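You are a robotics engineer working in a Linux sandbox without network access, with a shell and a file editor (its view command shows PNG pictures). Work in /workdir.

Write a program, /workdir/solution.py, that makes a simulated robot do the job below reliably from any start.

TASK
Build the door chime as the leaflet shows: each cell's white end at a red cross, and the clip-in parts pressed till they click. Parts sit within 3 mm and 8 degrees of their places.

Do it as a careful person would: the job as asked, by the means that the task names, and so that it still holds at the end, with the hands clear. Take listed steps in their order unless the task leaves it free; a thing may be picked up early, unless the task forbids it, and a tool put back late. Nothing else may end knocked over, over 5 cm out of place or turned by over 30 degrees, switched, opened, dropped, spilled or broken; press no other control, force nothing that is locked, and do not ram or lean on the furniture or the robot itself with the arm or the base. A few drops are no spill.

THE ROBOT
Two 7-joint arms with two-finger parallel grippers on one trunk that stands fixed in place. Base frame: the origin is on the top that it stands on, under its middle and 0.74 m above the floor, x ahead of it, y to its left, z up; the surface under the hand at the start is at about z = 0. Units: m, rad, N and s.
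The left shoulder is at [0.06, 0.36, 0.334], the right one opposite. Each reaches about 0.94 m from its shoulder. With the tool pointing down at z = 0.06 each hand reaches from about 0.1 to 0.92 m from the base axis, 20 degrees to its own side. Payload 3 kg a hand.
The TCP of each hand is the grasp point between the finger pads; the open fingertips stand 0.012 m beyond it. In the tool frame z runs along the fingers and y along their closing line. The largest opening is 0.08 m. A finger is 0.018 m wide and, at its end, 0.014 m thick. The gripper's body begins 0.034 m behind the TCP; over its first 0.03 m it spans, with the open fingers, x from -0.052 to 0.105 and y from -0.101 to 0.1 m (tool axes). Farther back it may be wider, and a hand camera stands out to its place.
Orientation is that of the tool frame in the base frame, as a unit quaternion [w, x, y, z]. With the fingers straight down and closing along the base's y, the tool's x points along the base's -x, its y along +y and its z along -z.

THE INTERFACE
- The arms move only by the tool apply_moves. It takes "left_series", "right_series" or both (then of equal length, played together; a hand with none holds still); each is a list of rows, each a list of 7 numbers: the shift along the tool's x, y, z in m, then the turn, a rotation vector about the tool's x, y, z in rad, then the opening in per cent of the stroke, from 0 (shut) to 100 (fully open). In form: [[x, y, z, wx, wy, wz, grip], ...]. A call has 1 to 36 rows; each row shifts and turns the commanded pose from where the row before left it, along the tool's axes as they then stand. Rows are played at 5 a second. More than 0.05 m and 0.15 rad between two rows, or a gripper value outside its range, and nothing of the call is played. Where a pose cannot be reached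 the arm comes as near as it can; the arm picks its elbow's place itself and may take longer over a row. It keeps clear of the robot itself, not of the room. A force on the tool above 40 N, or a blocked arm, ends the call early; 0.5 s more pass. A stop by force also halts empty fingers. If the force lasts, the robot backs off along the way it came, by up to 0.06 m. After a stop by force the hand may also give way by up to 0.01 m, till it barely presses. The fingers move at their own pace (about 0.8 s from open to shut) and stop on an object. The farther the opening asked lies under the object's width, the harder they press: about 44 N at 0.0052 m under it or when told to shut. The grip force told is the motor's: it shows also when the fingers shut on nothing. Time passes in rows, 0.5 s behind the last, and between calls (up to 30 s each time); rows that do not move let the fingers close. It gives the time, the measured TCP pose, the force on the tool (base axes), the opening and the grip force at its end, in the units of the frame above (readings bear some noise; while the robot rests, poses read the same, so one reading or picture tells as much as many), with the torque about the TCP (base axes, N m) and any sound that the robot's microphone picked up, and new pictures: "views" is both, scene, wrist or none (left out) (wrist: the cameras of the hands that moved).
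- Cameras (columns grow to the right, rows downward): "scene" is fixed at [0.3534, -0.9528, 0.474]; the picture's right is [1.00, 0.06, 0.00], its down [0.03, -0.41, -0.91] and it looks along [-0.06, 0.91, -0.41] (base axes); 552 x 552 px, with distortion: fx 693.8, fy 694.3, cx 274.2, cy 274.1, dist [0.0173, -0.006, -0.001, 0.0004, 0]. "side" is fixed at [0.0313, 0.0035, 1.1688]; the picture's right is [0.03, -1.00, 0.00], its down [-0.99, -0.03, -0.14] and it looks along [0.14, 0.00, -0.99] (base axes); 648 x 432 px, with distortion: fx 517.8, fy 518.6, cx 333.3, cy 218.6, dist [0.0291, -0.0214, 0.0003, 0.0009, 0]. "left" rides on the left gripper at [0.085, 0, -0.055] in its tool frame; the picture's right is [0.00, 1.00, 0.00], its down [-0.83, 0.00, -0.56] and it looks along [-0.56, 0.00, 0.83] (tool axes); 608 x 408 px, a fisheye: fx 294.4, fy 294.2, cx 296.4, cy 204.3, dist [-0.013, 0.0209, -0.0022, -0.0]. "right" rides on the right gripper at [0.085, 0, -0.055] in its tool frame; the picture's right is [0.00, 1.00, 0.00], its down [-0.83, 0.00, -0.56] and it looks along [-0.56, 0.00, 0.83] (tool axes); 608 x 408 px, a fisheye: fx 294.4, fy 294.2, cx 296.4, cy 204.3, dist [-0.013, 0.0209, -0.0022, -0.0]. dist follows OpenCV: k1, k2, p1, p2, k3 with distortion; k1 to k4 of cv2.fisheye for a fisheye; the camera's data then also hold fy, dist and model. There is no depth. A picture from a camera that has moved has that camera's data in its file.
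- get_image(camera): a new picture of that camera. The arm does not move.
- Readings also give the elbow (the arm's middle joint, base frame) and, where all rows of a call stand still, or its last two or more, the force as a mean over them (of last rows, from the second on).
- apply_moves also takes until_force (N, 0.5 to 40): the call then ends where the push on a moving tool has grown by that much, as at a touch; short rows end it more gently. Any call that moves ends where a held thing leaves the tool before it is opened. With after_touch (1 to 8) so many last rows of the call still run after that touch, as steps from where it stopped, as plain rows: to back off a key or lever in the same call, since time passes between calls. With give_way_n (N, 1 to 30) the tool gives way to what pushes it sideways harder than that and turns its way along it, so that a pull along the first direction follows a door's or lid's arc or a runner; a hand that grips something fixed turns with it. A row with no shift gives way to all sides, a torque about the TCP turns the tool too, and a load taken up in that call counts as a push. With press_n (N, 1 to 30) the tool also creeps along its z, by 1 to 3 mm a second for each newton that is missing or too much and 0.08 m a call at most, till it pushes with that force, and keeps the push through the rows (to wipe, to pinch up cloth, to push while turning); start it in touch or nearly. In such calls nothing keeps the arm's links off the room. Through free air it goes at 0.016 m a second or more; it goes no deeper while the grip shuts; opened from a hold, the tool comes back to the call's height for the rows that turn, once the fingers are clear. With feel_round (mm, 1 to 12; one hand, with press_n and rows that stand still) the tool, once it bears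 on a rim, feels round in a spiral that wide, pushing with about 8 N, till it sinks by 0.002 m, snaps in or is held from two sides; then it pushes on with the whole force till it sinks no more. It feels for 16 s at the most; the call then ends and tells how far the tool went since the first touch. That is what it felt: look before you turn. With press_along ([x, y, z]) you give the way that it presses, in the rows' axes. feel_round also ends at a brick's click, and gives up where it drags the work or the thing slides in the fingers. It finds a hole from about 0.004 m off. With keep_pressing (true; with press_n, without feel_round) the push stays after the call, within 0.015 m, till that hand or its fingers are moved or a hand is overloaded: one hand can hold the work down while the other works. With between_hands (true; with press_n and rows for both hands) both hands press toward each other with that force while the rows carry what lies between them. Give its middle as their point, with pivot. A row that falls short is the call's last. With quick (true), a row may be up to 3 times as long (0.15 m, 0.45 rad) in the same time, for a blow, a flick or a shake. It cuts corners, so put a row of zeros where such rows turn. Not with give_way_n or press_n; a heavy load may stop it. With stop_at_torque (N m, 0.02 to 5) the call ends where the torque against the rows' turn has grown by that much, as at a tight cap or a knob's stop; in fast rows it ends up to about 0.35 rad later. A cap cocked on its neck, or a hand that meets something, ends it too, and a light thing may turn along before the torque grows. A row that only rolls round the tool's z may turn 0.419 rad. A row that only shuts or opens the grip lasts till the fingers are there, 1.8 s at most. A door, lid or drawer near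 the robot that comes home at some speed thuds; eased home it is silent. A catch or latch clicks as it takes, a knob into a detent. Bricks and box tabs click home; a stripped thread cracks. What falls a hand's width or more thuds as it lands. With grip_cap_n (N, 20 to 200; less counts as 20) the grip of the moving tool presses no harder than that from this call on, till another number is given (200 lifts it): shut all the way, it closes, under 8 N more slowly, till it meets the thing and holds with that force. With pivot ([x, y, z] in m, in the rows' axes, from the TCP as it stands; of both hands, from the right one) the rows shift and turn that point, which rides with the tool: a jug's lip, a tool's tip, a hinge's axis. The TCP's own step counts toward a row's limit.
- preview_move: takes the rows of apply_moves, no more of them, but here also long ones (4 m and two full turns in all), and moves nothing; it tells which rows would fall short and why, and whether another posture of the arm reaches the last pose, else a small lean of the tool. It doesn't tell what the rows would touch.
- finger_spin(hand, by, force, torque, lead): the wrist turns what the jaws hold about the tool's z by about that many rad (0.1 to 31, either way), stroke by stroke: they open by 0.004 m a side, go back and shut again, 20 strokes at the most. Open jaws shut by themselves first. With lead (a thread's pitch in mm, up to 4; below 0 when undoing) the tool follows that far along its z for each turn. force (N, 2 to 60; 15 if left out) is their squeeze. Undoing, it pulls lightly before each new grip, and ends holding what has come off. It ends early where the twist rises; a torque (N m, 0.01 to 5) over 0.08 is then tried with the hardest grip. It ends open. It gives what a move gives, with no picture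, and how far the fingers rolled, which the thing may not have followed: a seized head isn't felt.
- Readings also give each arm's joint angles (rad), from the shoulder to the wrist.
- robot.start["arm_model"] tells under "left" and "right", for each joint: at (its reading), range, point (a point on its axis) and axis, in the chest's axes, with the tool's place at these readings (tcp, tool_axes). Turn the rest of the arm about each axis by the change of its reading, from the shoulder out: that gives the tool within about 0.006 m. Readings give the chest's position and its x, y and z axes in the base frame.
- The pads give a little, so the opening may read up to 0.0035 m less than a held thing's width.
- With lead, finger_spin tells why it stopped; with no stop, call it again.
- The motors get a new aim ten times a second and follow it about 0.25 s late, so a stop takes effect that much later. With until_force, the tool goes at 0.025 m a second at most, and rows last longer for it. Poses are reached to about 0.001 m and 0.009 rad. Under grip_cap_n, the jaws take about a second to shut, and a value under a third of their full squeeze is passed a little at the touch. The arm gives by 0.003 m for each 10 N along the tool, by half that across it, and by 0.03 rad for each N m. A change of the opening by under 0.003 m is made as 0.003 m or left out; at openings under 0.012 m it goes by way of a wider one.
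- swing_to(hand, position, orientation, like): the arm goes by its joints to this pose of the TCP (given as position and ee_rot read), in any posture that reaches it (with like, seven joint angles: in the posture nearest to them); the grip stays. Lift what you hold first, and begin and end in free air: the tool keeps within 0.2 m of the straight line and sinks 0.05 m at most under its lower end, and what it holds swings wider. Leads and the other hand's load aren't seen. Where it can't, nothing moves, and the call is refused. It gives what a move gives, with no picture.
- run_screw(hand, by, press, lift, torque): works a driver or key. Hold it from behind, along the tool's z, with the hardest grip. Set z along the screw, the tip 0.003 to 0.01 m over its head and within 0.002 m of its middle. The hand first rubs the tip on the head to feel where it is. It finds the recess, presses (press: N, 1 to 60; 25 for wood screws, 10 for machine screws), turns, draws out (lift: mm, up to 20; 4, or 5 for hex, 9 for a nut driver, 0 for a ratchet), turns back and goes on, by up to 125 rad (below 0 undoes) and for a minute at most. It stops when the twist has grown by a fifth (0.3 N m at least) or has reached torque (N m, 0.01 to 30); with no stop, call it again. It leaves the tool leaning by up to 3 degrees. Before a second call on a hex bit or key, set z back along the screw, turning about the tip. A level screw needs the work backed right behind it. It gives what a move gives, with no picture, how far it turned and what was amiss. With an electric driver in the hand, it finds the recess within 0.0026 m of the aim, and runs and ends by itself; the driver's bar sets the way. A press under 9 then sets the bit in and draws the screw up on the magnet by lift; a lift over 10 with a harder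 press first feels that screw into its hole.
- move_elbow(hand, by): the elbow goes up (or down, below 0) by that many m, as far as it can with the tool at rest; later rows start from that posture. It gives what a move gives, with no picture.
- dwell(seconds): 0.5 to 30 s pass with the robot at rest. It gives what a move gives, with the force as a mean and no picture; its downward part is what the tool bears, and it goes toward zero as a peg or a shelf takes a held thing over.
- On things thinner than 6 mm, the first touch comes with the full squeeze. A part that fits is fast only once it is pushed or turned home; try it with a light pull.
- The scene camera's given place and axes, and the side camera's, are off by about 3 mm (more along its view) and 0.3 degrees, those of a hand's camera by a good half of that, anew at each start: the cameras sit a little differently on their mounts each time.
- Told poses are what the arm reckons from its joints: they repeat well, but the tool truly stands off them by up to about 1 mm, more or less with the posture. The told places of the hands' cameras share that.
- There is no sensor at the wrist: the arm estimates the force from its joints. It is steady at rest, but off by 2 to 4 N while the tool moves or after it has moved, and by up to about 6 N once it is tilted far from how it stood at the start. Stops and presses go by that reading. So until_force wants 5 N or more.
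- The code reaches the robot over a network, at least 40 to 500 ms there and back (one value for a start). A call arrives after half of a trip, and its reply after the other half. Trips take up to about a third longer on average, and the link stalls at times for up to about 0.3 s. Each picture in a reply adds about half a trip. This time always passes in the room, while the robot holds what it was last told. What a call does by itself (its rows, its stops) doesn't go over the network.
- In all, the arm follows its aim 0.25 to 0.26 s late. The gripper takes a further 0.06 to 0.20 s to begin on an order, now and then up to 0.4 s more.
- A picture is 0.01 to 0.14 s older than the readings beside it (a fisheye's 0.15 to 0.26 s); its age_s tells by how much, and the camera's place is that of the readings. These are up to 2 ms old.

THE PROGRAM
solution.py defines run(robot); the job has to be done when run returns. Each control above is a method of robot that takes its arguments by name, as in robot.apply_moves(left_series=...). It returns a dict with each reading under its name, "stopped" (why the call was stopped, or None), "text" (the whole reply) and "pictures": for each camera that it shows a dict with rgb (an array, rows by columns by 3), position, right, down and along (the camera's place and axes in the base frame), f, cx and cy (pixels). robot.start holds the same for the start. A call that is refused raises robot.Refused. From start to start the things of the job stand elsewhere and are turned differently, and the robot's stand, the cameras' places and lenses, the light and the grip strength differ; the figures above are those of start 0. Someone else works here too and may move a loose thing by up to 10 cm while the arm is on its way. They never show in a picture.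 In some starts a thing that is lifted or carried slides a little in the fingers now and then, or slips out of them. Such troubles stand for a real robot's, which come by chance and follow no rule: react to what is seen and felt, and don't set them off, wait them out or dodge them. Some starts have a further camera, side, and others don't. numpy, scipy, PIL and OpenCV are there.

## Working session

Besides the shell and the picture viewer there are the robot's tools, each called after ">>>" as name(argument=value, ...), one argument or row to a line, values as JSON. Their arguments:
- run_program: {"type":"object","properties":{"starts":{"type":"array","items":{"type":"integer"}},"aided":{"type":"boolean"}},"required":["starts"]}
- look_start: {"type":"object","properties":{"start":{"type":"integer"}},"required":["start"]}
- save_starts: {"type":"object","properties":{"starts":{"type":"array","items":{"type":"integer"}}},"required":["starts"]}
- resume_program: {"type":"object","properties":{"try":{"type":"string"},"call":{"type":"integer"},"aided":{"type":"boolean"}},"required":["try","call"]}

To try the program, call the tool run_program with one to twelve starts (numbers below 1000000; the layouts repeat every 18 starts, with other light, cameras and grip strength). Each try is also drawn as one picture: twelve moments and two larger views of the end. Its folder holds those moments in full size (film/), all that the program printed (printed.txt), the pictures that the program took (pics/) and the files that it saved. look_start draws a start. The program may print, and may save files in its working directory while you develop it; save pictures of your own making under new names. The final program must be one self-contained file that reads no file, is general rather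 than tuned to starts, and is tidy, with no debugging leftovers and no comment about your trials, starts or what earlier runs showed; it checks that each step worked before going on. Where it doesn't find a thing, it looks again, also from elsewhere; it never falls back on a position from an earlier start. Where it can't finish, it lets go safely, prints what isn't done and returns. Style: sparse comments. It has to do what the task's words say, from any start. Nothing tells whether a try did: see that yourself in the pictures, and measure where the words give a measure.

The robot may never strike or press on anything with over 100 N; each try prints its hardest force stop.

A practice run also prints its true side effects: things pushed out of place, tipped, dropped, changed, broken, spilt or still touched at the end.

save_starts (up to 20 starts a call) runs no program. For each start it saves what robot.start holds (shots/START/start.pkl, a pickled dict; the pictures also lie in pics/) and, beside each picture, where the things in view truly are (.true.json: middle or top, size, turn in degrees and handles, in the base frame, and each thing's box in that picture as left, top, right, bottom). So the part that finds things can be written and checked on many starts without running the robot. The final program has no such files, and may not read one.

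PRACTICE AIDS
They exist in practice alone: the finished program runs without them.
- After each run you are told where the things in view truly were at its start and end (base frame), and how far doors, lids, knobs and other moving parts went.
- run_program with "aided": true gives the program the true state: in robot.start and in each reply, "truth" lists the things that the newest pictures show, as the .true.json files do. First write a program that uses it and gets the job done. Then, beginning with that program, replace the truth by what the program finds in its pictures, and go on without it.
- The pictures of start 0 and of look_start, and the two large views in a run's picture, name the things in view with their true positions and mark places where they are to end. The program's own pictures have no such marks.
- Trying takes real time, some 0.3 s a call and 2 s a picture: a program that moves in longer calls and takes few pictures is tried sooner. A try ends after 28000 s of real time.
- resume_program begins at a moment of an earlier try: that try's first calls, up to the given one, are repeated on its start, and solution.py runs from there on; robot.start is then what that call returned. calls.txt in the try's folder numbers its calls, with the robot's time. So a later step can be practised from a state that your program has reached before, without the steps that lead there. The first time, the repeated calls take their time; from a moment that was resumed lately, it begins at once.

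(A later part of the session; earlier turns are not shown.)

```bash
cd /workdir && cat src/j_work.py
```

```text
# ---------------------------------------------------------------- looking about

CLOSE = ((0.16, 0), (0.2, 25), (0.2, -20), (0.22, 50), (0.28, 0), (0.3, 30), (0.3, 55), (0.3, -20), (0.42, 20))
WIDE = ((0.3, 25), (0.3, 0), (0.3, 55), (0.42, 20), (0.45, 0), (0.4, -10))
OVERVIEW = ((0.57, 0.47, 0.46, 10), (0.28, 0.47, 0.41, 34), (0.28, 0.15, 0.41, 34), (0.57, 0.15, 0.46, 10))
NEARLY_STILL = (3 * MM, 3 * MM, 0.5 * MM, FIXED, FIXED, 0.02)


def aimed(point, distance, lean, yaw):
    """The tool's pose at which its camera looks at a point from that distance."""
    axes = yawed(yaw, rot(lean * DEG * EY) @ DOWN)
    return frame(point - axes @ (CAMERA[:3, 3] + distance * CAMERA[:3, 2]), axes)


def heading(tool):
    return np.arctan2(-tool[0, 1], tool[1, 1])


def levelled(kind, pose, like):
    """The pose, lying as flat and as high as the other one."""
    up = up_axis(like)
    axes = Rotation.align_vectors([like[:3, :3] @ up], [pose[:3, :3] @ up])[0].as_matrix() @ pose[:3, :3]
    return frame(np.r_[apply(pose, kind.centre)[:2], apply(like, kind.centre)[2]] - axes @ kind.centre, axes)


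class Scout(Bench):
    """Takes the cameras about and keeps the bench up to date."""

    def park(self, arm):
        if not arm.parked():
            arm.swing_clear(self.room(arm), [arm.parking])

    def allows(self, arm, tool):
        """Whether the robot would let the tool go to a pose close to its body, and above it."""
        self.park(self.other(arm))
        return all("no clear posture" not in arm.preview([shifted(tool, height * EZ)]) for height in (0, RISE))

    def go(self, arm, goal, rise=0.0):
        self.park(self.other(arm))
        return arm.travel(self.room(arm), goal, rise)

    def look(self, point, stances=CLOSE, unlike=(), arms=None):
        """A view of a point from one of the stances (distance, lean), from another side than the given views."""
        hand = hand_boxes(0.08)
        for (distance, lean), arm in itertools.product(stances, arms or self.arms_for(point)):
            room, away = self.room(arm, planning=True), point - arm.chain.base[:3, 3]
            handy = np.arctan2(away[1], away[0]) if arm.parked() else heading(arm.pose)
            for turn in np.radians([0, 30, -30, 60, -60, 90, -90, 135, -135, 180]):
                tool = aimed(point, distance, lean, handy + turn)
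                if (all(gap(tool, view.tool)[1] > 1.0 for view in unlike) and room.tool_gaps(tool[None], hand)[0] > 0.02
                        and entries(room, tool, 0.0, hand, easy=True)):
                    arm.opening = 0.08
                    return self.go(arm, tool)
        raise Trouble("no camera can be brought there")

    def overview(self, arm, shift):
        """Views of this arm's half of the table from high up."""
        views, side = [], np.sign(arm.chain.base[1, 3])
        for x, y, distance, lean in OVERVIEW:
            with contextlib.suppress(Trouble):
                views.append(self.go(arm, aimed(np.array([x, side * y, 0]) + shift, distance, lean, 0)))
        return views

    def survey(self):
        for arm in self.arms:
            arm.draw_back()
        taken = {arm: [] for arm in self.arms[::-1]}
        for shift in ((0, 0, 0), (-0.04, 0.12, 0), (-0.04, -0.12, 0)):
            for arm in taken:
                taken[arm] += self.overview(arm, shift)
            views = sum(taken.values(), [])
            self.plate, self.leaflet = (find_plate(views), find_leaflet(views)) if views else (None, None)
            if self.plate is not None and self.leaflet is not None:
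                break
        else:
            raise Trouble("the back plate or the leaflet is not to be seen")
        for arm in self.arms:
            self.tune(arm)
            for view in taken[arm]:
                view.mount = arm.mount
        leaflet = find_leaflet(views)
        self.leaflet = self.leaflet if leaflet is None else leaflet
        self.chart_table(views)

    def tune(self, arm):
        """Finds how the camera really sits on this hand."""
        views = []
        for _ in range(3):
            with contextlib.suppress(Trouble):
                views.append(self.look(self.plate[:3, 3], ((0.2, 0), (0.24, 15), (0.28, 0), (0.3, 30)), views, [arm]))
        if len(views) > 1:
            arm.mount, self.plate = calibrate(views, self.plate, self.scene()[1:])

    def follow_plate(self, view, far=False):
        """The plate lies loose on its mat, so it is measured anew, with the parts that sit in it."""
        riders = [(kind.shape, seat) for kind, seat in self.seated if kind not in BARS]
        others = self.scene()[1 + len(riders):]
        for attempt in range(2 + far):
            pose = self.plate if attempt < 2 else find_moved_plate(view, self.plate)
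            sigma, reaches = (ON_TABLE, (24, 12, 6, 3, 2)) if attempt else (NEARLY_STILL, (5, 3, 2))
            for _ in range(4):
                last, (pose, quality) = pose, fit([view], PLATE, pose, others, sigma, reaches, riders=riders)
                if gap(last, pose)[0] < MM:
                    break
            note('plate', step_between(self.plate, pose), quality)
            if quality > 0.4:
                self.plate = frame((*pose[:2, 3], PLATE_TOP), yawed(np.arctan2(pose[1, 0], pose[0, 0])))
                return
        raise Trouble("the back plate is not where it was")

    def look_again(self, place):
        """Takes in what has changed round a place where something went wrong."""
        view = self.look(place * [1, 1, 0], WIDE)
        if np.linalg.norm((place - self.plate[:3, 3])[:2]) < 0.13:
            self.follow_plate(view, far=True)
        self.notice([view], anything=True)

    def search(self, kind, near):
        """Looks for a part: round where it was last seen, then at unknown small things, then all over the table."""
        ring = [near + 0.13 * np.array([np.cos(angle), np.sin(angle), 0]) for angle in YAWS[::4]]
        looks = [(near, WIDE), (near, CLOSE)] + [(place, WIDE) for place in ring]
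        looks += [(boxes.centres[0] * [1, 1, 0], CLOSE) for boxes in self.clutter if boxes.halves.max() < 0.06 and self.clearances(boxes.centres)[0] > 0]
        looks += [(self.plate[:3, 3] + (x, y, 0), WIDE) for y in (0, 0.28, 0.52, -0.28, -0.52) for x in (-0.13, 0.08, 0.3)]
        views = []
        for place, stances in looks:
            with contextlib.suppress(Trouble):
                views.append(self.look(place, stances, views[-1:] if stances is CLOSE else ()))
                self.notice_bars(views[-1:])
                self.notice(views[-1:])
            if kind not in self.missing():
                return
        raise Trouble(f"no {kind.name} is to be seen")

    def locate(self, view, part):
        """Measures a part that lies about where it was seen last; tells whether it is there."""
        kind = part.kind
        if part.on_edge:
            chart = Chart(part.pose @ frame(2 * kind.centre), 0.125, 0.25 * MM)
            pose, quality = find_bar([view], kind, chart, np.arange(-3, 3.1, 0.25), self.scene(part), np.abs(chart.offsets[..., 1]) < 0.016)
            found = quality > 0.3
        else:
            pose, quality = fit([view], kind.shape, part.pose, self.scene(part), part.sigma, (8, 4, 2))
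            found = quality > 0.5
        note('locate', step_between(part.pose, pose), quality)
        if found:
            part.pose = pose
        return found

    def inspect(self, part):
        """Makes sure how a part lies, or forgets it."""
        views, place = [], part.centre
        while len(views) < 3 and not part.checked and part in self.loose:
            views.append(self.look(place, CLOSE[1:] if part.kind in BARS else CLOSE, views))
            if part.on_edge:
                part.checked = self.locate(views[-1], part)
                continue
            self.notice(views[-1:])
            sighting = self.recognise(views, part.kind.paint, place, part) if part in self.loose else None
            note('inspect', part.kind.name, sighting and (sighting.kind.name, up_axis(sighting.pose), sighting.quality, sighting.match, sighting.lead, sighting.sigma is ASKEW))
            if sighting:
                part.kind, part.pose, part.sigma = sighting.kind, sighting.pose, sighting.sigma
                part.checked = len(views) == 3 or (sighting.lead > 0.04 and len(views) > (sighting.sigma is ASKEW))
        if part.checked:
            self.clutter = [boxes for boxes in self.clutter if boxes.distances(part.centre[None]).min() > 0]
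        else:
            self.loose = [other for other in self.loose if other is not part]
            self.last_seen[part.kind] = place
            self.refuted.append(place)
            raise Trouble(f"the {part.kind.name} is not where it was")


# ---------------------------------------------------------------- the work

IN_FINGERS = (2 * MM, 0.5 * MM, FIXED, FIXED, FIXED, 0.004)
PUSHES = (15, 26, 37, 40)
NEARLY_HOME, ON_RIM = 2.5 * MM, 4.5 * MM
RETRIES = np.array([(0, 0, 0), (0, 0, 0), (-1.4, 0, 0), (1.4, 0, 0), (0, -1.4, 0), (0, 1.4, 0)]) * MM


class Builder(Scout):
    """Picks, puts and presses."""

    def pick(self, arm, part, grip, exactly=False):
        arm.opening, planned = grip.opening, part.pose
        self.last_aim = (arm, planned @ grip.pose)
        view = self.go(arm, planned @ grip.pose, RISE)
        part.checked = False
        if not self.locate(view, part) or np.dot(gap(planned, part.pose), (1, 0.04)) > 8 * MM:
            raise Trouble(f"the {part.kind.name} is not where it was")
        goal = part.pose @ grip.pose
        arm.lower(goal)
        note('at part', step_between(goal, arm.pose))
        if gap(arm.pose, goal)[0] > 2.5 * MM:
            raise Trouble(f"the fingers met something on their way to the {part.kind.name}")
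        arm.opening = 0.0
        view = arm.glide([arm.pose], look=exactly and part.kind not in BARS)
        note('width', arm.width - grip.width)
        if not max(grip.width - 4 * MM, 0.5 * MM) < arm.width < grip.width + 1.5 * MM:
            arm.rise(RISE, grip.opening)
            raise Trouble(f"the fingers did not get the {part.kind.name}")
        self.loose.remove(part)
        arm.held, part.jammed = part, False
        part.in_hand = part.shown = inverse(squared(part.kind, inverse(part.pose) @ arm.pose, grip.across))
        if view:
            self.check_hold(part, view, 2 * MM)
        arm.rise(RISE)

    def check_hold(self, part, view, play):
        """Makes sure that the held part shows between the pads where it showed last."""
        pose, quality = fit([view], part.kind.shape, view.tool @ part.in_hand, self.scene(part), IN_FINGERS, (8, 4, 2), view.tool[:3, :3])
        last, part.shown = part.shown, inverse(view.tool) @ pose
        note('hold', step_between(last, part.shown), quality)
        if quality < 0.45 - 0.1 * part.setbacks or gap(last, part.shown)[0] > play + 0.5 * MM * part.setbacks:
            raise Trouble(f"the {part.kind.name} has slid in the fingers")

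    def let_go(self, arm, opening, look=False):
        part, arm.held = arm.held, None
        part.pose = arm.pose @ part.in_hand
        self.loose.append(part)
        return arm.rise(RISE, opening, look)

    def carry(self, arm, pose):
        """Brings the held part over a pose, and gives the view there."""
        self.last_aim = (arm, pose @ inverse(arm.held.in_hand))
        return self.go(arm, self.last_aim[1], RISE)

    def put(self, arm, pose, opening):
        part = arm.held
        self.carry(arm, pose)
        goal = pose @ inverse(part.in_hand)
        arm.lower(goal)
        note('put', step_between(goal, arm.pose))
        as_planned = arm.pose[2, 3] - goal[2, 3] < 3 * MM
        if arm.pose[2, 3] - goal[2, 3] > 12 * MM or (part.on_edge and not as_planned):
            raise Trouble(f"the {part.kind.name} met something on its way down")
        self.let_go(arm, opening)
        part.pose, part.sigma, part.checked = levelled(part.kind, part.pose, pose), ON_TABLE, as_planned

    def hand_over(self, part, place):
        """One hand lifts a fallen bar by its edges, and the other takes it by its faces; gives the move that is left."""
        planner, kind = Planner(self, part), part.kind
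        options = [(move, grip) for move in planner.seatings(place) for grip in edge_grips(kind, up_axis(part.pose))
                   if planner.reaches(self.other(move.arm), part.pose @ grip.pose, grip.opening, 0.5 * MM)]
        if not options:
            raise Trouble(f"no hand gets at the fallen {kind.name}")
        move, grip = options[(part.setbacks - 1) % len(options)]
        giver, taker = self.other(move.arm), move.arm
        side = np.sign(giver.chain.base[1, 3])
        self.pick(giver, part, grip)
        self.go(giver, frame((0.36, 0, 0.28), rot(-side * 50 * DEG * EX) @ DOWN))
        hold = frame((0.035, 0, kind.centre[2] - kind.seat_height))
        tool = giver.pose @ frame(apply(part.in_hand, kind.centre), np.c_[-EX, side * EZ, side * EY]) @ hold
        taker.opening = 0.03
        taker.travel(self.room(taker), tool @ frame(-0.08 * EZ))
        taker.play(line(taker.pose, tool, 0.005), until_force=10)
        note('taker', step_between(tool, taker.pose))
        if gap(taker.pose, tool)[0] < 2.5 * MM:
            taker.opening = 0.0
            taker.play([taker.pose])
        note('taker', taker.width, giver.width)
        if not 0.5 * MM < taker.width < 5 * MM:
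            taker.leave(0.03)
            raise Trouble(f"the {kind.name} did not pass from hand to hand")
        giver.held, taker.held = None, part
        part.in_hand, part.sigma = inverse(frame(kind.centre, move.grip.pose[:3, :3]) @ hold), ASKEW
        giver.leave(0.05)
        return move

    def push(self, arm, kind, home, forces, limit):
        """Pushes down ever harder till the part clicks, is down, or proves to stand higher than the limit.

        home: the tool's pose once all is in. Tells how far above that the tool is."""
        arm.clicked = False
        for force in forces:
            depth = force / 2500
            arm.lower(shifted(home, -depth * EZ), force, depth + 7 * MM if force < PUSHES[-1] else 0.0)
            height = arm.pose[2, 3] - home[2, 3]
            note('push', force, step_between(home, arm.pose), arm.clicked)
            if arm.clicked or not (-3 if kind.clips else 1.2) * MM < height < limit:
                break
        return 0.0 if arm.clicked else height

    def insert(self, arm, move):
        """Takes the held part down into its seat; tells how far above home it is then."""
        part, kind = arm.held, arm.held.kind
        view = self.carry(arm, shifted(move.pose, kind.let_go * EZ))
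        for offset in RETRIES:
            if kind not in BARS:
                self.check_hold(part, view, MM)
            self.follow_plate(view)
            home = self.plate @ move.seat @ inverse(part.in_hand) @ frame(offset)
            if kind.let_go:
                arm.lower(shifted(home, kind.let_go * EZ), 7, 6 * MM)
                note('bar down', step_between(home, arm.pose))
                height = arm.pose[2, 3] - home[2, 3]
            else:
                height = self.push(arm, kind, home, PUSHES[:1 if move.seat[2, 2] < 0.999 else 3], NEARLY_HOME)
            if height < max(ON_RIM, kind.let_go + 3 * MM):
                return height
            view = arm.rise(0.02, look=True)
        raise Trouble(f"the {kind.name} does not go into its place")

    def reach_in(self, tools):
        """Brings shut fingers over one of the tool poses, which are in the plate's frame; gives the arm, and that pose in the room."""
        hand = hand_boxes(0.0)
        for arm in self.arms_for(self.plate[:3, 3]):
            room = self.room(arm, planning=True)
            for tool in sorted(tools, key=lambda tool: gap(arm.pose, self.plate @ tool)[1]):
                near = shifted(self.plate @ tool, 3 * MM * EZ)
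                if room.tool_gaps(near[None], hand)[0] > 0.5 * MM and entries(room, near, 0.03, hand):
                    arm.opening = 0.0
                    self.follow_plate(self.go(arm, near, 0.03))
                    return arm, self.plate @ tool
        raise Trouble("no hand gets at the part in the plate")

    def press(self, kind, spot):
        """Presses on a part's top with shut fingers; tells how far above home it is then."""
        arm, tool = self.reach_in([spot @ frame((kind.top + FINGERTIP) * EZ, yawed(yaw, DOWN)) for yaw in YAWS[::3]])
        height = self.push(arm, kind, tool, PUSHES[:3 + kind.clips], ON_RIM + MM * kind.clips)
        arm.rise(0.03)
        return height

    def nudge(self, kind, seat, side):
        """Pushes one end of a bar, which lies on its stop, back to where it belongs."""
        beyond = (side * (kind.body[0] + 0.024), 0, kind.top - 5 * MM + FINGERTIP)
        arm, tool = self.reach_in([seat @ frame(beyond, yawed(yaw, DOWN)) for yaw in (0, np.pi)])
        arm.lower(tool)
        start = arm.pose
        arm.play(line(start, shifted(tool, -0.0147 * side * (self.plate @ seat)[:3, 0]), 0.002), until_force=7)
        note('nudge', side, step_between(tool, start), step_between(tool, arm.pose))
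        arm.glide(line(arm.pose, start))
        arm.rise(0.03)

    def press_home(self, kind, seat):
        """Presses a part, or a bar at both mounts; tells how far from home it is at worst."""
        if kind not in BARS:
            return self.press(kind, seat)
        for _ in range(3):
            heights = {side: self.press(kind, seat @ frame(side * 0.047 * EX)) for side in (1, -1)}
            if max(heights.values()) < NEARLY_HOME:
                break
            self.nudge(kind, seat, max(heights, key=heights.get))
        return max(heights.values(), key=abs)

    def settle(self, part, place, home=False):
        """Counts a part that stands in its seat as fitted, once it is pressed home."""
        seat = min((place @ twin for twin in part.kind.twins), key=lambda seat: gap(self.plate @ seat, part.pose)[1])
        self.loose.remove(part)
        self.seated.append((part.kind, seat))
        height = 0.0
        try:
            height = 0.0 if home else self.press_home(part.kind, seat)
            if abs(height) > NEARLY_HOME:
                raise Trouble(f"the {part.kind.name} is not home")
        except Trouble:
            self.seated.pop()
            self.loose.append(part)
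            part.pose, part.sigma = self.plate @ seat, ASKEW
            part.checked, part.jammed = part.kind in BARS and height > -NEARLY_HOME, part.kind not in BARS and height > NEARLY_HOME
            raise

    def in_seat(self, part, place):
        pose, play = self.plate @ place, (15 if part.kind in BARS else 3) * MM
        offset = (part.centre - apply(pose, part.kind.centre)) * [1, 1, 0.5]
        return np.linalg.norm(offset) < play and turn_between(part.kind, pose, part.pose) < 8 * DEG

    def set_down(self, arm):
        """Puts what the hand holds on the table; if that can't be done well, as gently as it can."""
        part, opening = arm.held, min(arm.width + 0.012, 0.08)
        now = arm.pose @ part.in_hand
        places = Planner(self, part).puts(arm, arm.pose, inverse(part.in_hand), opening, up_axis(now))
        back = [part.pose @ frame(aside * MM * EY) for aside in ((0, 1.5, -1.5, 3, -3) if part.on_edge else (0,))]
        for pose in itertools.chain(back * (part.sigma is ON_TABLE), itertools.islice(places, 0, 30, 12)):
            with contextlib.suppress(Trouble):
                return self.put(arm, pose, opening)
            if not self.still_holds(arm):
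                return None
            arm.back_off(self.room(arm), RISE)
        spot = self.spots(self.room(arm), now[:3, 3])[0]
        with contextlib.suppress(Trouble):
            low = arm.boxes()[1].carried(arm.pose[None]).lowest().min()
            self.go(arm, shifted(arm.pose, (spot - now[:3, 3]) * [1, 1, 0] + (3 * MM - low) * EZ), RISE)
        arm.lower(shifted(arm.pose, -arm.boxes()[1].carried(arm.pose[None]).lowest().min() * EZ))
        return self.let_go(arm, opening)

    def still_holds(self, arm):
        if arm.held and arm.width < (0.1 if arm.held.kind in BARS else 5) * MM:
            self.last_seen[arm.held.kind], arm.held = arm.pose[:3, 3] * [1, 1, 0], None
        return arm.held is not None

    def free_hands(self):
        """After a trouble: gets each hand off whatever it touches, and empties it."""
        for arm in self.arms:
            if not arm.parked() or arm.held:
                arm.play([arm.pose])
                self.still_holds(arm)
                if arm.pose[2, 3] < 0.09:
                    arm.rise(RISE)
                if self.still_holds(arm):
                    part = arm.held
                    self.set_down(arm)
                    part.checked = False

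    def make_room(self, part, place):
        """Takes another part that lies close to that place out of the way."""
        for other in sorted(self.loose, key=lambda other: other.distance(place)):
            if other is not part and other.kind not in BARS and other.distance(place) < 0.1:
                self.inspect(other)
                planner = Planner(self, other)
                planner.spots = [spot for spot in planner.spots if np.linalg.norm(spot - place) > 0.16]
                move = planner.aside()
                if move:
                    self.pick(move.arm, other, move.grip)
                    return self.put(move.arm, move.pose, move.grip.opening)
        raise Trouble(f"no way to bring the {part.kind.name} to its place")

    def choose(self, kind, place):
        """The handiest part of that kind, or one that may have been taken for another; failing that, it searches."""
        def candidates():
            return [part for part in self.loose if part.kind is kind or (part.kind.paint == kind.paint and not part.checked)]
        if not candidates() or (kind in self.missing() and kind in self.last_seen):
            try:
                self.search(kind, self.last_seen.setdefault(kind, self.plate[:3, 3]))
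            finally:
                del self.last_seen[kind]
        return min(candidates(), key=lambda part: (
            part.kind is not kind, not self.in_seat(part, place), part.setbacks // 3, not part.checked,
            min(arm.strain(part.centre) + 0.3 * arm.parked() for arm in self.arms)))

    def plan(self, part, place, shunned):
        """The part's next move; where there is none, room is made for one."""
        for avoided, easy in [(shunned, True), (shunned, False), ((), False)][:2 + bool(shunned)]:
            planner = Planner(self, part, avoided, easy)
            move = planner.toward(place)
            if move:
                return move
        return self.make_room(part, part.centre if planner.last_moves else (self.plate @ place)[:3, 3])

    def advance(self, kind, place, shunned):
        """Makes one move toward a step of the leaflet; tells whether the step is done."""
        part = self.choose(kind, place)
        part.setbacks += 1
        self.inspect(part)
        if part.kind is not kind:
            return False
        if self.in_seat(part, place) and not part.jammed:
            self.settle(part, place)
            return True
        if kind in BARS and not part.on_edge:
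            move = self.hand_over(part, place)
        else:
            move = self.plan(part, place, shunned)
            if move is None:
                return False
            note('move', kind.name, move.arm.side, part.centre, up_axis(part.pose), '->', move.pose[:3, 3], up_axis(move.pose), move.seat is not None)
            self.pick(move.arm, part, move.grip, exactly=move.seat is not None)
        if move.seat is None:
            self.put(move.arm, move.pose, move.grip.opening)
        else:
            height = self.insert(move.arm, move)
            view = self.let_go(move.arm, move.grip.width + 4 * MM, look=kind is CELL)
            if view and not (self.locate(view, part) and self.in_seat(part, place)):
                raise Trouble("the cell does not lie as it should")
            self.settle(part, place, move.arm.clicked if kind.clips else abs(height) < 1.2 * MM)
        part.setbacks -= 1
        return move.seat is not None

    def install(self, kind, place):
        shunned, troubles, self.refuted = [], 0, []
        for _ in range(24):
            self.last_aim = None
            try:
                if self.advance(kind, place, shunned):
                    return
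            except Trouble as trouble:
                print(f"{trouble}; trying again")
                troubles += 1
                if troubles > 8:
                    raise
                shunned += [self.last_aim] if self.last_aim else []
                with contextlib.suppress(Trouble):
                    self.free_hands()
                    if self.last_aim and kind not in self.missing():
                        self.look_again(self.last_aim[1][:3, 3])
        raise Trouble(f"the {kind.name} does not get to its place")

    def withdraw(self):
        with contextlib.suppress(Trouble):
            self.free_hands()
        for arm in self.arms:
            with contextlib.suppress(Trouble):
                self.park(arm)


def run(robot):
    builder = Builder(robot)
    try:
        builder.survey()
        for kind, place in STEPS:
            builder.install(kind, place)
        print("The door chime is built.")
    except Trouble as trouble:
        left = ", ".join(kind.name for kind, _ in STEPS[len(builder.seated):])
        print(f"Stopped, as {trouble}. Not fitted: {left}.")
    builder.withdraw()
```

```bash
cd /workdir && cat src/c_view.py src/c_wfind.py
```

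```text
# ---------------------------------------------------------------- pictures

FIXED = 1e-6


def tone(colours):
    """Log colour with the brightness played down, so that shade counts less than paint."""
    logs = np.log(np.maximum(colours, 0) + 14)
    return logs - 0.55 * logs.mean(-1, keepdims=True)


def paint_cost(colours, paint):
    """How unlike the paint the colours are, allowing for any shade from a bright top to a dim side."""
    top, side = tone(SHADES[paint, 0]), tone(SHADES[paint, 1])
    away, run = tone(colours) - top, side - top
    share = np.clip(np.sum(away * run, -1) / (np.sum(run ** 2, -1) + 1e-9), -0.4, 1.4)
    return np.where(paint == UNKNOWN, 0.3, np.linalg.norm(away - share[..., None] * run, axis=-1))


@functools.cache
def paint_table():
    """The likeliest paint for each colour, in steps of four."""
    colours = np.indices((64, 64, 64)).transpose(1, 2, 3, 0) * 4 + 1.5
    return np.argmin([paint_cost(colours, paint) for paint in range(len(PAINTS))], 0).astype(np.uint8)


def balanced(image):
    red, green, blue = np.log(image[::4, ::4].reshape(-1, 3) + 1).T
    wood = (green > 3.8) & (np.abs(red - green - 0.27) < 0.2) & (np.abs(green - blue - 0.5) < 0.25)
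    if wood.sum() < 200:
        return image
    return image * (SHADES[WOOD, 0] / np.median(image[::4, ::4].reshape(-1, 3)[wood], 0)).astype(np.float32)


class View:
    """One picture from a hand's fisheye camera."""

    def __init__(self, picture, tool, opening, mount):
        self.image = balanced(picture["rgb"].astype(np.float32))
        self.focal = np.array([picture["f"], picture["fy"]])
        self.centre = np.array([picture["cx"], picture["cy"]])
        self.dist = np.array(picture["dist"], float)
        self.tool, self.hand, self.mount = tool, hand_shape(opening), mount

    @property
    def pose(self):
        return self.tool @ self.mount

    def paints(self):
        """The paint that each pixel seems to have."""
        colours = np.clip(cv2.GaussianBlur(self.image, (0, 0), 0.8), 0, 255).astype(int) // 4
        return paint_table()[colours[..., 0], colours[..., 1], colours[..., 2]]

    def wood(self):
        red, green, blue = np.log(cv2.GaussianBlur(self.image, (0, 0), 0.8) + 1).transpose(2, 0, 1)
        wood = (np.abs(red - green - 0.29) < 0.14) & (np.abs(green - blue + 0.4 * green - 2.5) < 0.21)
        return cv2.morphologyEx(wood.astype(np.float32), cv2.MORPH_OPEN, np.ones((5, 5), np.uint8))

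    def expected(self, scene):
        """The paint that the scene would show at each pixel."""
        height, width = self.image.shape[:2]
        pixels = np.stack(np.meshgrid(np.arange(1, width, 4) + 0.5, np.arange(1, height, 4) + 0.5), -1)
        paints = self.render(self.rays(pixels.reshape(-1, 2)), scene)[1].reshape(pixels.shape[:2]) * self.covers(pixels)
        return cv2.resize(paints.astype(np.uint8), (width, height), interpolation=cv2.INTER_NEAREST)

    def bend(self, angle):
        return angle * np.polyval(np.r_[self.dist[::-1], 1], angle ** 2)

    def project(self, points):
        local = apply(inverse(self.pose), points)
        radius = np.linalg.norm(local[..., :2], axis=-1) + 1e-12
        scale = self.bend(np.arctan2(radius, local[..., 2])) / radius
        return self.centre + self.focal * local[..., :2] * scale[..., None]

    def rays(self, pixels):
        flat = (pixels - self.centre) / self.focal
        radius = np.linalg.norm(flat, axis=-1) + 1e-12
        angle = radius.copy()
        for _ in range(4):
            angle -= self.bend(angle) - radius
        return np.concatenate([flat * (np.sin(angle) / radius)[..., None], np.cos(angle)[..., None]], -1) @ self.pose[:3, :3].T

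    def covers(self, pixels, border=3):
        size = np.array(self.image.shape[1::-1])
        return (np.all((pixels > border) & (pixels < size - 1 - border), -1)
                & (np.linalg.norm((pixels - self.centre) / self.focal, axis=-1) < 1.0))

    def sample(self, pixels, image=None):
        grid = pixels.astype(np.float32).reshape(len(pixels), -1, 2)
        colours = cv2.remap(self.image if image is None else image, grid, None, cv2.INTER_CUBIC, borderMode=cv2.BORDER_REPLICATE)
        return colours.reshape(*pixels.shape[:-1], -1)

    def render(self, rays, scene):
        """Depth, paint and colour of what each ray meets: the table, the hand, or one of the scene's (shape, pose)."""
        origin = self.pose[:3, 3]
        depth = origin[2] / np.maximum(-rays[:, 2], 1e-6)
        paint, rise = np.where(depth < 1.0, WOOD, UNKNOWN), np.ones(len(rays))
        for shape, pose in scene + [(self.hand, self.tool)]:
            reach, face = shape.cast(apply(inverse(pose), origin), rays @ pose[:3, :3])
            nearer = reach < depth + 8 * MM * (paint == WOOD)
            depth[nearer], paint[nearer], rise[nearer] = reach[nearer], shape.paint[face[nearer]], shape.planes[face[nearer], :3] @ pose[2, :3]
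        return depth, paint, shaded(paint, rise)

    def render_over(self, rays, shape, pose, behind):
        """Draws one more shape into a rendering; also tells which rays meet it."""
        depth, paint, colour = behind
        reach, face = shape.cast(apply(inverse(pose), self.pose[:3, 3]), rays @ pose[:3, :3])
        met = reach < depth + np.where(paint == UNKNOWN, 0, 4 * MM)
        own = shaded(shape.paint[face], shape.planes[face, :3] @ pose[2, :3])
        return np.where(met, reach, np.inf), np.where(met, shape.paint[face], paint), np.where(met[:, None], own, colour), met


def shaded(paint, rise):
    return SHADES[paint, 1] + (SHADES[paint, 0] - SHADES[paint, 1]) * np.clip(rise, 0, 1)[:, None]


class Outline:
    """The edges of a shape that a view should show, and where the picture has them."""

    def __init__(self, view, shape, pose, others, spacing=4.0):
        self.view = view
        origin = view.pose[:3, 3]
        pixel = np.linalg.norm(apply(pose, shape.middle) - origin) / view.focal[0]
        points, runs = shape.edge_points(spacing * pixel)
        keep = view.covers(view.project(apply(pose, points)), 6)
        points, runs = points[keep], runs[keep]
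        rays = apply(pose, points) - origin
        across = unit(np.cross(runs @ pose[:3, :3].T, rays))
        behind = view.render(unit(rays), others)
        sides = [view.render_over(unit(rays + across * side * 2e-5), shape, pose, behind) for side in (1, -1)]
        (depth_a, paint_a, colour_a, met_a), (depth_b, paint_b, colour_b, met_b) = sides
        inward = across @ pose[:3, :3] * (1.0 * met_a - met_b)[:, None]
        points = points + inward * shape.bevel * np.median(np.abs(inward), 1, keepdims=True)
        contrast = tone(colour_a) - tone(colour_b)
        keep = np.abs(np.minimum(depth_a, depth_b) - np.linalg.norm(rays, axis=1)) < 1.2 * MM
        keep &= (np.linalg.norm(contrast, axis=1) > 0.2) & (paint_a != UNKNOWN) & (paint_b != UNKNOWN)
        self.points, self.fold, self.contrast = points[keep], (paint_a == paint_b)[keep], unit(contrast[keep])
        self.own_side, self.own_paint = met_a[keep], np.where(met_a, paint_a, paint_b)[keep]
        here = apply(pose, self.points)
        run = unit(view.project(here + runs[keep] @ pose[:3, :3].T * 1e-4) - view.project(here))
        self.normals = run[:, ::-1] * [1, -1]
        self.normals *= np.sign(np.sum(self.normals * (view.project(here + across[keep] * 1e-4) - view.project(here)), 1))[:, None]

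    def search(self, pose, reach):
        """Looks along each normal, up to reach pixels, for the strongest step of the expected kind."""
        start = self.view.project(apply(pose, self.points))
        self.found, self.strength = start, np.zeros(len(start))
        if not len(start):
            return
        offsets = np.arange(-reach - 2.5, reach + 2.6, 0.5)
        line = start[:, None] + self.normals[:, None] * offsets[:, None]
        run = self.normals[:, None, ::-1] * [1, -1]
        colours = sum(self.view.sample(line + run * side) for side in (-1, 0, 1)) / 3
        inside = np.where(self.own_side[:, None, None], colours[:, 8:], colours[:, :-8])
        offsets, tones, colours = offsets[4:-4], tone(colours), colours[:, 2:-2]
        change, broad = tones[:, 6:-2] - tones[:, 2:-6], tones[:, 8:] - tones[:, :-8]
        likeness = np.clip(np.einsum("snkc,nc->snk", unit(np.array([change, broad])), self.contrast).max(0) * 2, 0, 1)
        likeness *= np.clip(2 - paint_cost(inside, self.own_paint[:, None]) / 0.35, 0, 1)
        light = 130 * (np.maximum(colours, 0) / 130) ** 1.5
        slope = np.linalg.norm(light[:, 4:] - light[:, :-4], axis=2)
        middle = slope[:, 1:-1]
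        peak = (middle >= slope[:, :-2]) & (middle > slope[:, 2:])
        worth = peak * np.sqrt(middle * np.linalg.norm(change, axis=2)[:, 1:-1]) * likeness[:, 1:-1]
        best = np.argmax(worth * np.exp(-0.5 * (offsets[1:-1] / reach) ** 2), 1)
        rows = np.arange(len(best))
        before, top, after = (slope[rows, best + k] for k in range(3))
        offset = offsets[best + 1] + 0.25 * (after - before) / np.maximum(2 * top - before - after, 1e-6) * (worth[rows, best] > 0)
        self.found = start + self.normals * offset[:, None]
        self.strength = np.clip((worth[rows, best] - 0.4) / 1.6, 0, 1) * np.where(self.fold, 0.5, 1)

    def misfit(self, pose):
        return np.sum((self.view.project(apply(pose, self.points)) - self.found) * self.normals, 1)


def robust_step(misfits, count, weights, scale, pull, sigma):
    """One Gauss-Newton step for misfits(step) in pixels; pull +- sigma is what the step should be otherwise."""
    now = misfits(np.zeros(count))
    slopes = np.stack([(misfits(step) - now) / 1e-5 for step in np.eye(count) * 1e-5], 1)
    step = np.zeros(count)
    for _ in range(4):
        weight = weights / (1 + ((now + slopes @ step) / scale) ** 2) ** 2 / scale ** 2
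        normal = slopes.T @ (slopes * weight[:, None]) + np.diag(sigma ** -2.0)
        step = np.linalg.solve(normal, pull / sigma ** 2 - slopes.T @ (weight * now))
    return step


def outlines_of(views, pieces, pose, others):
    """The outlines of a thing made of (shape, seat) pieces, with their points in the thing's own frame."""
    placed = [(shape, pose @ seat) for shape, seat in pieces]
    for view, (index, (shape, seat)) in itertools.product(views, enumerate(pieces)):
        outline = Outline(view, *placed[index], others + placed[:index] + placed[index + 1:])
        outline.points = apply(seat, outline.points)
        yield outline


def fit(views, shape, pose, others, sigma, reaches=(6, 3, 2), axes=np.eye(3), riders=()):
    """Refines a pose on the pictures' edges. sigma: how far it may shift along and turn about the given axes.

    Returns the pose, and the share of the expected edges that the pictures show."""
    start, basis, sigma = pose, np.kron(np.eye(2), axes), np.array(sigma, float)
    for reach in reaches:
        outlines = list(outlines_of(views, [(shape, np.eye(4)), *riders], pose, others))
        for _ in range(2):
            for outline in outlines:
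                outline.search(pose, reach)
            weights = np.concatenate([outline.strength for outline in outlines])
            if len(weights) < 8:
                return pose, 0.0

            def misfits(step):
                return np.concatenate([outline.misfit(nudged(pose, basis @ step)) for outline in outlines])
            pull = basis.T @ step_between(pose, start)
            pose = nudged(pose, basis @ robust_step(misfits, 6, weights, reach / 2, pull, sigma))
    plain = ~np.concatenate([outline.fold for outline in outlines])
    shown = (np.abs(misfits(np.zeros(6))) < 1) * np.minimum(2 * weights, 1)
    return pose, float(shown[plain].sum() / max(plain.sum(), 8))


def calibrate(views, plate, others):
    """Fits the camera's place on its hand, and the plate's place and turn, to views of the plate from several sides."""
    mount, moved = views[0].mount, np.zeros(9)
    sigma = np.array([5 * MM, 5 * MM, FIXED, FIXED, FIXED, 0.05] + 3 * [2 * MM])

    def misfits(step):
        for view in views:
            view.mount = shifted(mount, (moved + step)[6:])
        return np.concatenate([outline.misfit(nudged(plate, (moved + step)[:6])) for outline in outlines])

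    for reach in (8, 5, 3, 2):
        outlines = [Outline(view, PLATE, nudged(plate, moved[:6]), others, 8.0) for view in views]
        for outline in outlines:
            outline.search(nudged(plate, moved[:6]), reach)
        moved = moved + robust_step(misfits, 9, np.concatenate([outline.strength for outline in outlines]), reach / 2, -moved, sigma)
        misfits(np.zeros(9))
    return views[0].mount, nudged(plate, moved[:6])


# ---------------------------------------------------------------- finding things

ON_TABLE = (8 * MM, 8 * MM, FIXED, FIXED, FIXED, 0.2)
ASKEW = (8 * MM, 8 * MM, 6 * MM, 0.3, 0.3, 0.3)


def blobs(view, kind, paints, expected):
    """How far off, and where, a view has patches of those paints, of the size of such a part, that are not expected there."""
    accounted = cv2.dilate(np.isin(expected, (UNKNOWN, *paints)).astype(np.uint8), np.ones((5, 5), np.uint8))
    mask = cv2.morphologyEx((np.isin(view.paints, paints) & (accounted == 0)).astype(np.uint8), cv2.MORPH_OPEN, np.ones((3, 3), np.uint8))
    _, _, stats, centres = cv2.connectedComponentsWithStats(mask)
    places = []
    for area, ray in zip(stats[1:, cv2.CC_STAT_AREA], view.rays(centres[1:])):
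        distance = (view.pose[2, 3] - 0.015) / max(-ray[2], 1e-3)
        faces = 4 * kind.body.prod() / kind.body
        if distance < 0.65 and max(faces.min() / 4, faces.max() / 25) < area * (distance / view.focal[0]) ** 2 < 2.5 * faces.sum():
            places.append((distance, view.pose[:3, 3] + ray * distance))
    return places


class Patch:
    """A square of a view around a place, against which poses of a part are scored."""
    SIZE = 64

    def __init__(self, view, kind, place, others):
        self.view, self.kind = view, kind
        sight = place - view.pose[:3, 3]
        across = unit(np.cross(sight, view.pose[:3, 1]))
        self.steps = np.array([across, np.cross(unit(sight), across)]) * (2.6 * kind.shape.radius + 0.016) / self.SIZE
        self.rays = unit(sight + (np.indices((self.SIZE, self.SIZE)).reshape(2, -1).T - self.SIZE / 2) @ self.steps)
        self.behind = view.render(self.rays, others)
        pixels = view.project(view.pose[:3, 3] + self.rays)
        colours = view.sample(pixels)
        self.seen = view.covers(pixels) & (self.behind[1] != UNKNOWN)
        cost = paint_cost(colours, self.behind[1])
        plain = self.seen & (cost < 0.12)
        light = np.median(colours[plain].sum(1) / self.behind[2][plain].sum(1)) if plain.sum() > 200 else 1.0
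        self.tones = tone(colours / np.clip(light, 0.6, 1.3))
        self.background = np.minimum(cost, 0.4)

    def gains(self, colour):
        """For each pixel, how much better that colour explains it than what lies behind the part."""
        return self.seen * (self.background - np.minimum(np.linalg.norm(self.tones - tone(colour), axis=-1), 0.45) + 0.1)

    def gain(self, pose):
        """The summed gain of the part in that pose, and the area that it covers (square m)."""
        _, _, colour, met = self.view.render_over(self.rays, self.kind.shape, pose, self.behind)
        return np.array([self.gains(colour)[met].sum(), self.seen[met].sum()]) * np.sum(self.steps[0] ** 2)

    def slide(self, poses):
        """Shifts each pose level to where it explains the most; returns the gains and the shifted poses."""
        shape, origin, size = self.kind.shape, self.view.pose[:3, 3], self.SIZE
        paints, rises = np.repeat(np.unique(shape.paint), 3), np.tile([0, 0.5, 1], len(np.unique(shape.paint)))
        spectra = np.fft.rfft2(self.gains(shaded(paints, rises)[:, None]).reshape(-1, size, size))
        shifts = (np.indices((size, size)).reshape(2, -1).T + size // 2) % size - size // 2
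        found = []
        for pose in poses:
            depth, face = shape.cast(apply(inverse(pose), origin), self.rays @ pose[:3, :3])
            rise = np.round(2 * np.clip(shape.planes[face, :3] @ pose[2, :3], 0, 1)) / 2
            masks = np.isfinite(depth) & (shape.paint[face] == paints[:, None]) & (rise == rises[:, None])
            gains = np.fft.irfft2((spectra * np.fft.rfft2(masks.reshape(-1, size, size)).conj()).sum(0)).ravel()
            best = np.argmax(np.where(np.linalg.norm(shifts, axis=1) < size / 4, gains, -np.inf))
            sight = apply(pose, self.kind.centre) - origin
            moved = sight + shifts[best] @ self.steps
            found.append((gains[best], shifted(pose, moved * sight[2] / moved[2] - sight)))
        return found


class Sighting:
    """A fitted pose of a part. worth: colour evidence; quality: share of edges found; lead: its lead over other poses."""

    def __init__(self, kind, pose, patches, others, sigma):
        self.kind, self.sigma = kind, sigma
        reaches = (12, 8, 5, 3, 2) if kind in BARS else (5, 3, 2)
        self.pose, self.quality = fit([patch.view for patch in patches], kind.shape, pose, others, sigma, reaches)
        gain, area = sum(patch.gain(self.pose) for patch in patches)
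        self.match, self.lead = gain / max(area, 1e-9), 1.0
        self.worth = gain * (1 + self.quality) * (0.9 if sigma is ASKEW else 1)

    def good(self):
        return self.quality > 0.5 and self.match > (0.05 if self.quality > 0.7 else 0.12)


def turn_between(kind, first, second):
    """The least turn between two poses of a part, leaving out what its symmetry hides."""
    if kind is CELL:
        return np.arccos(np.clip(first[:3, 0] @ second[:3, 0], -1, 1))
    if kind in (STRAP, SHORT_BAR, LONG_BAR):
        return np.arccos(np.clip(np.abs(np.sum(first[:3, :3] * second[:3, :3], 0)).min(), 0, 1))
    return min(gap(first @ twin, second)[1] for twin in kind.twins)


def identify(views, kind, place, others, floor=0.0, sigma=ON_TABLE, before=None):
    """Tries every way in which the part can lie at that place; the last view leads. A tie goes to how it lay before."""
    patches = [Patch(view, kind, place, others) for view in views]
    guesses = []
    for up in kind.rests:
        found = patches[-1].slide([kind.resting(up, yaw, place, floor) for yaw in np.arange(0, 360, 10) * DEG])
        gains = np.array([gain for gain, _ in found])
        guesses += [found[peak] for peak in np.flatnonzero((gains >= np.roll(gains, 1)) & (gains > np.roll(gains, -1)))]
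    guesses.sort(key=lambda guess: -guess[0])
    sightings = []
    for gain, pose in guesses:
        if len(sightings) < 8 and gain > 0.6 * guesses[0][0] and all(turn_between(kind, pose, s.pose) > 0.3 for s in sightings):
            sightings.append(Sighting(kind, pose, patches, others, sigma))
    if not sightings:
        return None
    for sighting in sightings:
        sighting.worth *= 1.03 if before is not None and sighting.pose[2, :3] @ before[2, :3] > 0.9 else 1
    best = max(sightings, key=lambda sighting: sighting.worth)
    rivals = [sighting.worth for sighting in sightings if turn_between(kind, sighting.pose, best.pose) > 0.5]
    best.lead = 1 - max(rivals, default=0) / max(best.worth, 1e-9)
    return best
```

```bash
cd /workdir && cat dev.py && cat src/b_models.py
```

```text
import glob,os,pickle,sys
_g={}
def load_src(parts='abcdefghijkl'):
    code=''.join(open(f).read() for f in sorted(glob.glob('/workdir/src/*.py')) if os.path.basename(f)[0] in parts)
    open('/tmp/S.py','w').write(code)
    sys.path.insert(0,'/tmp'); sys.dont_write_bytecode=True
    import S; return S
S=load_src()
globals().update({k:v for k,v in vars(S).items() if not k.startswith('__')})
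def pic(f):
    d=pickle.load(open(f,'rb')); return list(d['pictures'].values())[0]
def save(f,im): cv2.imwrite(f,np.ascontiguousarray(np.clip(im,0,255).astype(np.uint8)[...,::-1]))
def draw(view,items,k=3,centre=None,size=(200,150),gamma=0.8,raw=False):
    """items: (outline,pose)"""
    if centre is None: x0,y0,size=0,0,view.image.shape[1::-1]
    else: x0,y0=int(centre[0]-size[0]/2),int(centre[1]-size[1]/2)
    M=np.array([[k,0,-x0*k+(k-1)/2],[0,k,-y0*k+(k-1)/2]],float)
    im=cv2.warpAffine(view.image,M,(int(size[0]*k),int(size[1]*k)),flags=cv2.INTER_CUBIC)
    im=(255*(np.clip(im,0,255)/255)**gamma).astype(np.uint8)
    for o,pose in items:
        p=view.project(apply(pose,o.points))@M[:,:2].T+M[:,2]
        ok=np.ones(len(p),bool) if raw else (np.abs(o.misfit(pose))<1)&(o.strength>0.2)
        for q,g in zip(p,ok): cv2.circle(im,(int(q[0]*16),int(q[1]*16)),14,(0,255,255) if g else (255,0,255),-1,cv2.LINE_AA,4)
    return im
def grid(ims,n):
    ims=list(ims)
    while len(ims)%n: ims.append(ims[0]*0)
    return np.vstack([np.hstack(ims[i:i+n]) for i in range(0,len(ims),n)])
np.set_printoptions(precision=2,suppress=True,linewidth=160)
def loadv(f):
    d=pickle.load(open(f,'rb')); v=View.__new__(View); v.image=d['image'].astype(np.float32)
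    for k in ('focal','centre','dist','tool','mount'): setattr(v,k,d[k])
    v.hand=hand_shape(d['width']); v.d=d; return v
KINDS={k.name:k for k in KIT}
def scene_of(v,skip=None):
    d=v.d; L=[(PLATE,d['plate'])]+[(KINDS[n].shape,d['plate']@s) for n,s in d['seated']]+[(KINDS[n].shape,p) for i,(n,p) in enumerate(d['loose']) if i!=skip]
    return L
def overlay(v,shape,poses,others,k=4,size=(130,110)):
    c=v.project(apply(poses[0],shape.middle)); out=[draw(v,[],k,c,size,0.6)]
    for p in poses:
        o=Outline(v,shape,p,others,3.0); o.search(p,2); out.append(draw(v,[(o,p)],k,c,size,0.6))
    return out
def mm(s): return '[%s | %s]'%(' '.join('%5.1f'%x for x in s[:3]*1e3),' '.join('%5.1f'%x for x in s[3:]/DEG))


# ---------------------------------------------------------------- the kit and the hand (sizes in mm)

# Each paint as seen on a top face and on a side face, with the picture balanced on the table's wood.
COLOURS = {
    "unknown": ((128, 128, 128), (128, 128, 128)), "wood": ((170, 130, 80), (95, 68, 34)),
    "mat": ((45, 85, 65), (28, 50, 35)), "white": ((225, 215, 192), (135, 116, 90)),
    "grey": ((86, 88, 90), (42, 32, 25)), "black": ((34, 31, 32), (27, 18, 7)),
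    "red": ((188, 58, 24), (102, 26, 3)), "green": ((37, 123, 54), (21, 62, 11)),
    "yellow": ((218, 167, 18), (146, 104, 3)), "blue": ((27, 83, 163), (24, 45, 82)),
    "copper": ((185, 84, 17), (118, 48, 3)), "brass": ((200, 150, 25), (120, 75, 12)),
    "steel": ((175, 165, 160), (108, 78, 34)),
}
PAINTS = list(COLOURS)
UNKNOWN, WOOD, MAT, WHITE, GREY = range(5)
SHADES = np.array(list(COLOURS.values()), float)
CAMERA = frame((0.085, 0, -0.055), rot(-34.3 * DEG * EY) @ rot(90 * DEG * EZ))
FINGERTIP = 12.3 * MM
PLATE_TOP = 7 * MM
RACK_FLOOR, TRAY_FLOOR = 6 * MM, 4 * MM


def pocket(u, v, half_u, half_v, rim=6.0, lined=True):
    prisms = []
    for side in (1, -1):
        profile = [(0, 0), (2.6, 0), (2.6, rim), (1.5, rim), (0, rim - 1.5)]
        prisms.append(Prism([(v + side * (half_v + out), z) for out, z in profile], 0, about(half_u + 2.6, u), "white"))
        prisms.append(Prism([(z, u + side * (half_u + out)) for out, z in profile], 1, about(half_v + 2.6, v), "white"))
    return prisms + lined * [block(about(half_u, u), about(half_v, v), (0, rim - 1.5), "grey", solid=False)]


def plate_shape():
    arc = [(112 + 8 * np.cos(angle), 84 + 8 * np.sin(angle)) for angle in np.radians([0, 30, 60, 90])]
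    half = arc + [(-x, y) for x, y in arc[::-1]]
    prisms = [Prism(half + [(-x, -y) for x, y in half], 2, (-3, 0), "white"),
              block(about(142), about(107), (-7, -5), "mat", traced=False, solid=False),
              block(about(7, 83), about(4.6), (0, 27), "white"), block(about(4, 83), about(2.5), (27, 36), "white")]
    for u, v, half_u, half_v in [(-79, 0, 12, 30), (-27, 0, 12, 30), (19, 0, 7, 24), (0, 77, 31, 10), (0, -77, 42, 10)]:
        prisms += pocket(u, v, half_u + 0.3, half_v + 0.3)
    for side in (1, -1):
        prisms += pocket(side * 46.9, 50, 8.3, 9.3) + pocket(side * 55.2, -50, 8.3, 9.3) + pocket(83, side * 21, 25.5, 13.3, 9.0, False)
        prisms += [block(about(3, side * u), about(5, v), (0, 18), "white") for u, v in ((89, 50), (104, -50))]
        prisms += [block(about(0.5, 83 + end), about(5, side * 21), (8, 18), "steel", traced=False) for end in (26.4, -26.4)]
        for u, half_u, half_v, paint in ((15, 6.9, 1.8, "red"), (15, 1.8, 6.9, "red"), (-15, 6, 1.8, "black")):
            prisms.append(block(about(half_u, 83 + side * u), about(half_v, side * 21), (0, 0.05), paint, solid=False))
    return Shape(prisms)


def hand_shape(opening):
    """The hand with some margin, as it hides things from its own camera."""
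    half = opening / 2 / MM
    prisms = [block(about(27), about(104), (-110, -32), "unknown")]
    for side in (1, -1):
        prisms.append(block(about(10.5), (side * (half - 1), side * (half + 15)), (-6.5, 14), "unknown"))
        shank = [(side * (half + y), z) for y, z in ((2, -5), (16, 2), (29, -24), (29, -34), (8, -34))]
        prisms.append(Prism(shank, 0, about(12), "unknown"))
    return Shape(prisms)


class Kind:
    """A sort of part. Its origin is the middle of its underside as it sits in the chime.

    body: the half sizes of the box in which the fingers take it; rests: the axes that may point up, the likeliest
    first; seat_grip: the closing axis and the height of the grasp point for putting it in; let_go: how far above
    its seat it is released."""

    def __init__(self, name, prisms, paint, body, rests, seat_grip, bevel=0.0, reversible=True, clips=True, let_go=0.0):
        self.name, self.shape, self.paint, self.clips = name, Shape(prisms, bevel), PAINTS.index(paint), clips
        self.body = np.array(body) * MM
        self.centre = self.body[2] * EZ
        self.rests, self.seat_axis, self.seat_height = rests, seat_grip[0], seat_grip[1] * MM
        self.let_go = let_go * MM
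        self.top = max(high[2] for low, high in self.shape.bounds if low[1] < 14 * MM and high[1] > -14 * MM)
        self.twins = [np.eye(4)] + reversible * [frame(axes=yawed(np.pi))]

    def resting(self, up, yaw, place, floor=0.0):
        """Its pose with that axis up and its centre over the place."""
        along = EX if abs(up[0]) < 0.5 else EY
        axes = yawed(yaw, np.array([along, np.cross(up, along), up]))
        height = floor + self.centre @ up - (self.shape.corners @ up).min()
        return frame(np.r_[place[:2], height] - axes @ self.centre, axes)


def resonator(name, half):
    prisms = [block(about(half), about(10), (0, 34), "grey"), rod(1, (22, 0), 7.5, about(10.05), "black", solid=False)]
    return Kind(name, prisms, "grey", (half, 10, 17), (EY, EZ, EX, -EZ), (1, 26), 0.85)


def tone_bar(name, half, paint):
    return Kind(name, [block(about(half), about(1.5), (0, 26), paint)], paint, (half, 1.5, 13), (EY,), (1, 30), clips=False, let_go=6)


COIL = Kind("coil", [block(about(12), about(30), (0, 6.6), "black"), rod(1, (20, 0), 11.4, about(22), "copper"),
                     block(about(11.8), (22, 26), (6.6, 32.5), "black"), block(about(11.8), (-26, -22), (6.6, 32.5), "black"),
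                     rod(1, (20, 0), 2.3, about(42), "steel", 8, traced=False)],
            "copper", (12, 26, 16.25), (EX, EZ, -EZ), (0, 24))
TERMINAL = Kind("terminal block", [block(about(7), about(24), (0, 20), "green")]
                + [rod(2, (0, y), 3.7, (20, 22), "steel", 10, traced=False) for y in (-15, 0, 15)],
                "green", (7, 24, 11), (EX, EZ, -EZ, EY), (0, 20.5), 0.5)
CELL = Kind("cell", [rod(0, (0, 13), 13, (-24.6, 11.5), "blue", 24), rod(0, (0, 13), 13, (11.5, 24.3), "white", 24)],
            "blue", (25, 13, 13), (EZ, EX, -EX), (0, 32), 0.5, reversible=False, clips=False)
STRAP = Kind("strap", [block(about(9), (side * 2.8, side * 32), (0, 12), "yellow") for side in (1, -1)]
             + [block((side * 4.3, side * 9), about(2.8), (0, 12), "yellow") for side in (1, -1)],
             "yellow", (9, 32, 6), (EZ, EX, EY), (0, 14.5), 0.4)
MOUNT = Kind("bar mount", [block(about(8), about(9), (0, 11), "red")]
             + [Prism([(side * y, z) for y, z in ((1.75, 11), (9, 11), (9, 23), (3.75, 23), (1.75, 21))], 0, about(8), "red")
                for side in (1, -1)],
             "red", (8, 9, 11.5), (EX, EZ, EY, -EZ), (0, 21))
SHORT_RESONATOR, LONG_RESONATOR = resonator("short resonator", 31), resonator("long resonator", 42)
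SHORT_BAR, LONG_BAR = tone_bar("short tone bar", 85, "steel"), tone_bar("long tone bar", 100, "brass")
BARS = (SHORT_BAR, LONG_BAR)
PLATE = plate_shape()
LEAFLET = Shape([Prism([(0, 0), (193, 0), (145, 265)], 0, about(210), "unknown")])

# The leaflet's steps in order: the part, its place on the plate and its turn there.
STEPS = [(kind, frame(np.array(place) * MM, yawed(turn))) for kind, place, turn in [
    (COIL, (-79, 0, 0), 0), (COIL, (-27, 0, 0), 0), (TERMINAL, (19, 0, 0), 0),
    (CELL, (83, 21, 0), 0), (CELL, (83, -21, 0), np.pi), (STRAP, (83, 0, 27), 0),
    (LONG_RESONATOR, (0, -77, 0), 0), (SHORT_RESONATOR, (0, 77, 0), 0),
    (MOUNT, (55.2, -50, 0), 0), (MOUNT, (-55.2, -50, 0), 0), (MOUNT, (46.9, 50, 0), 0), (MOUNT, (-46.9, 50, 0), 0),
    (LONG_BAR, (0, -50, 11), 0), (SHORT_BAR, (0, 50, 11), 0)]]
KIT = collections.Counter(kind for kind, _ in STEPS)
```

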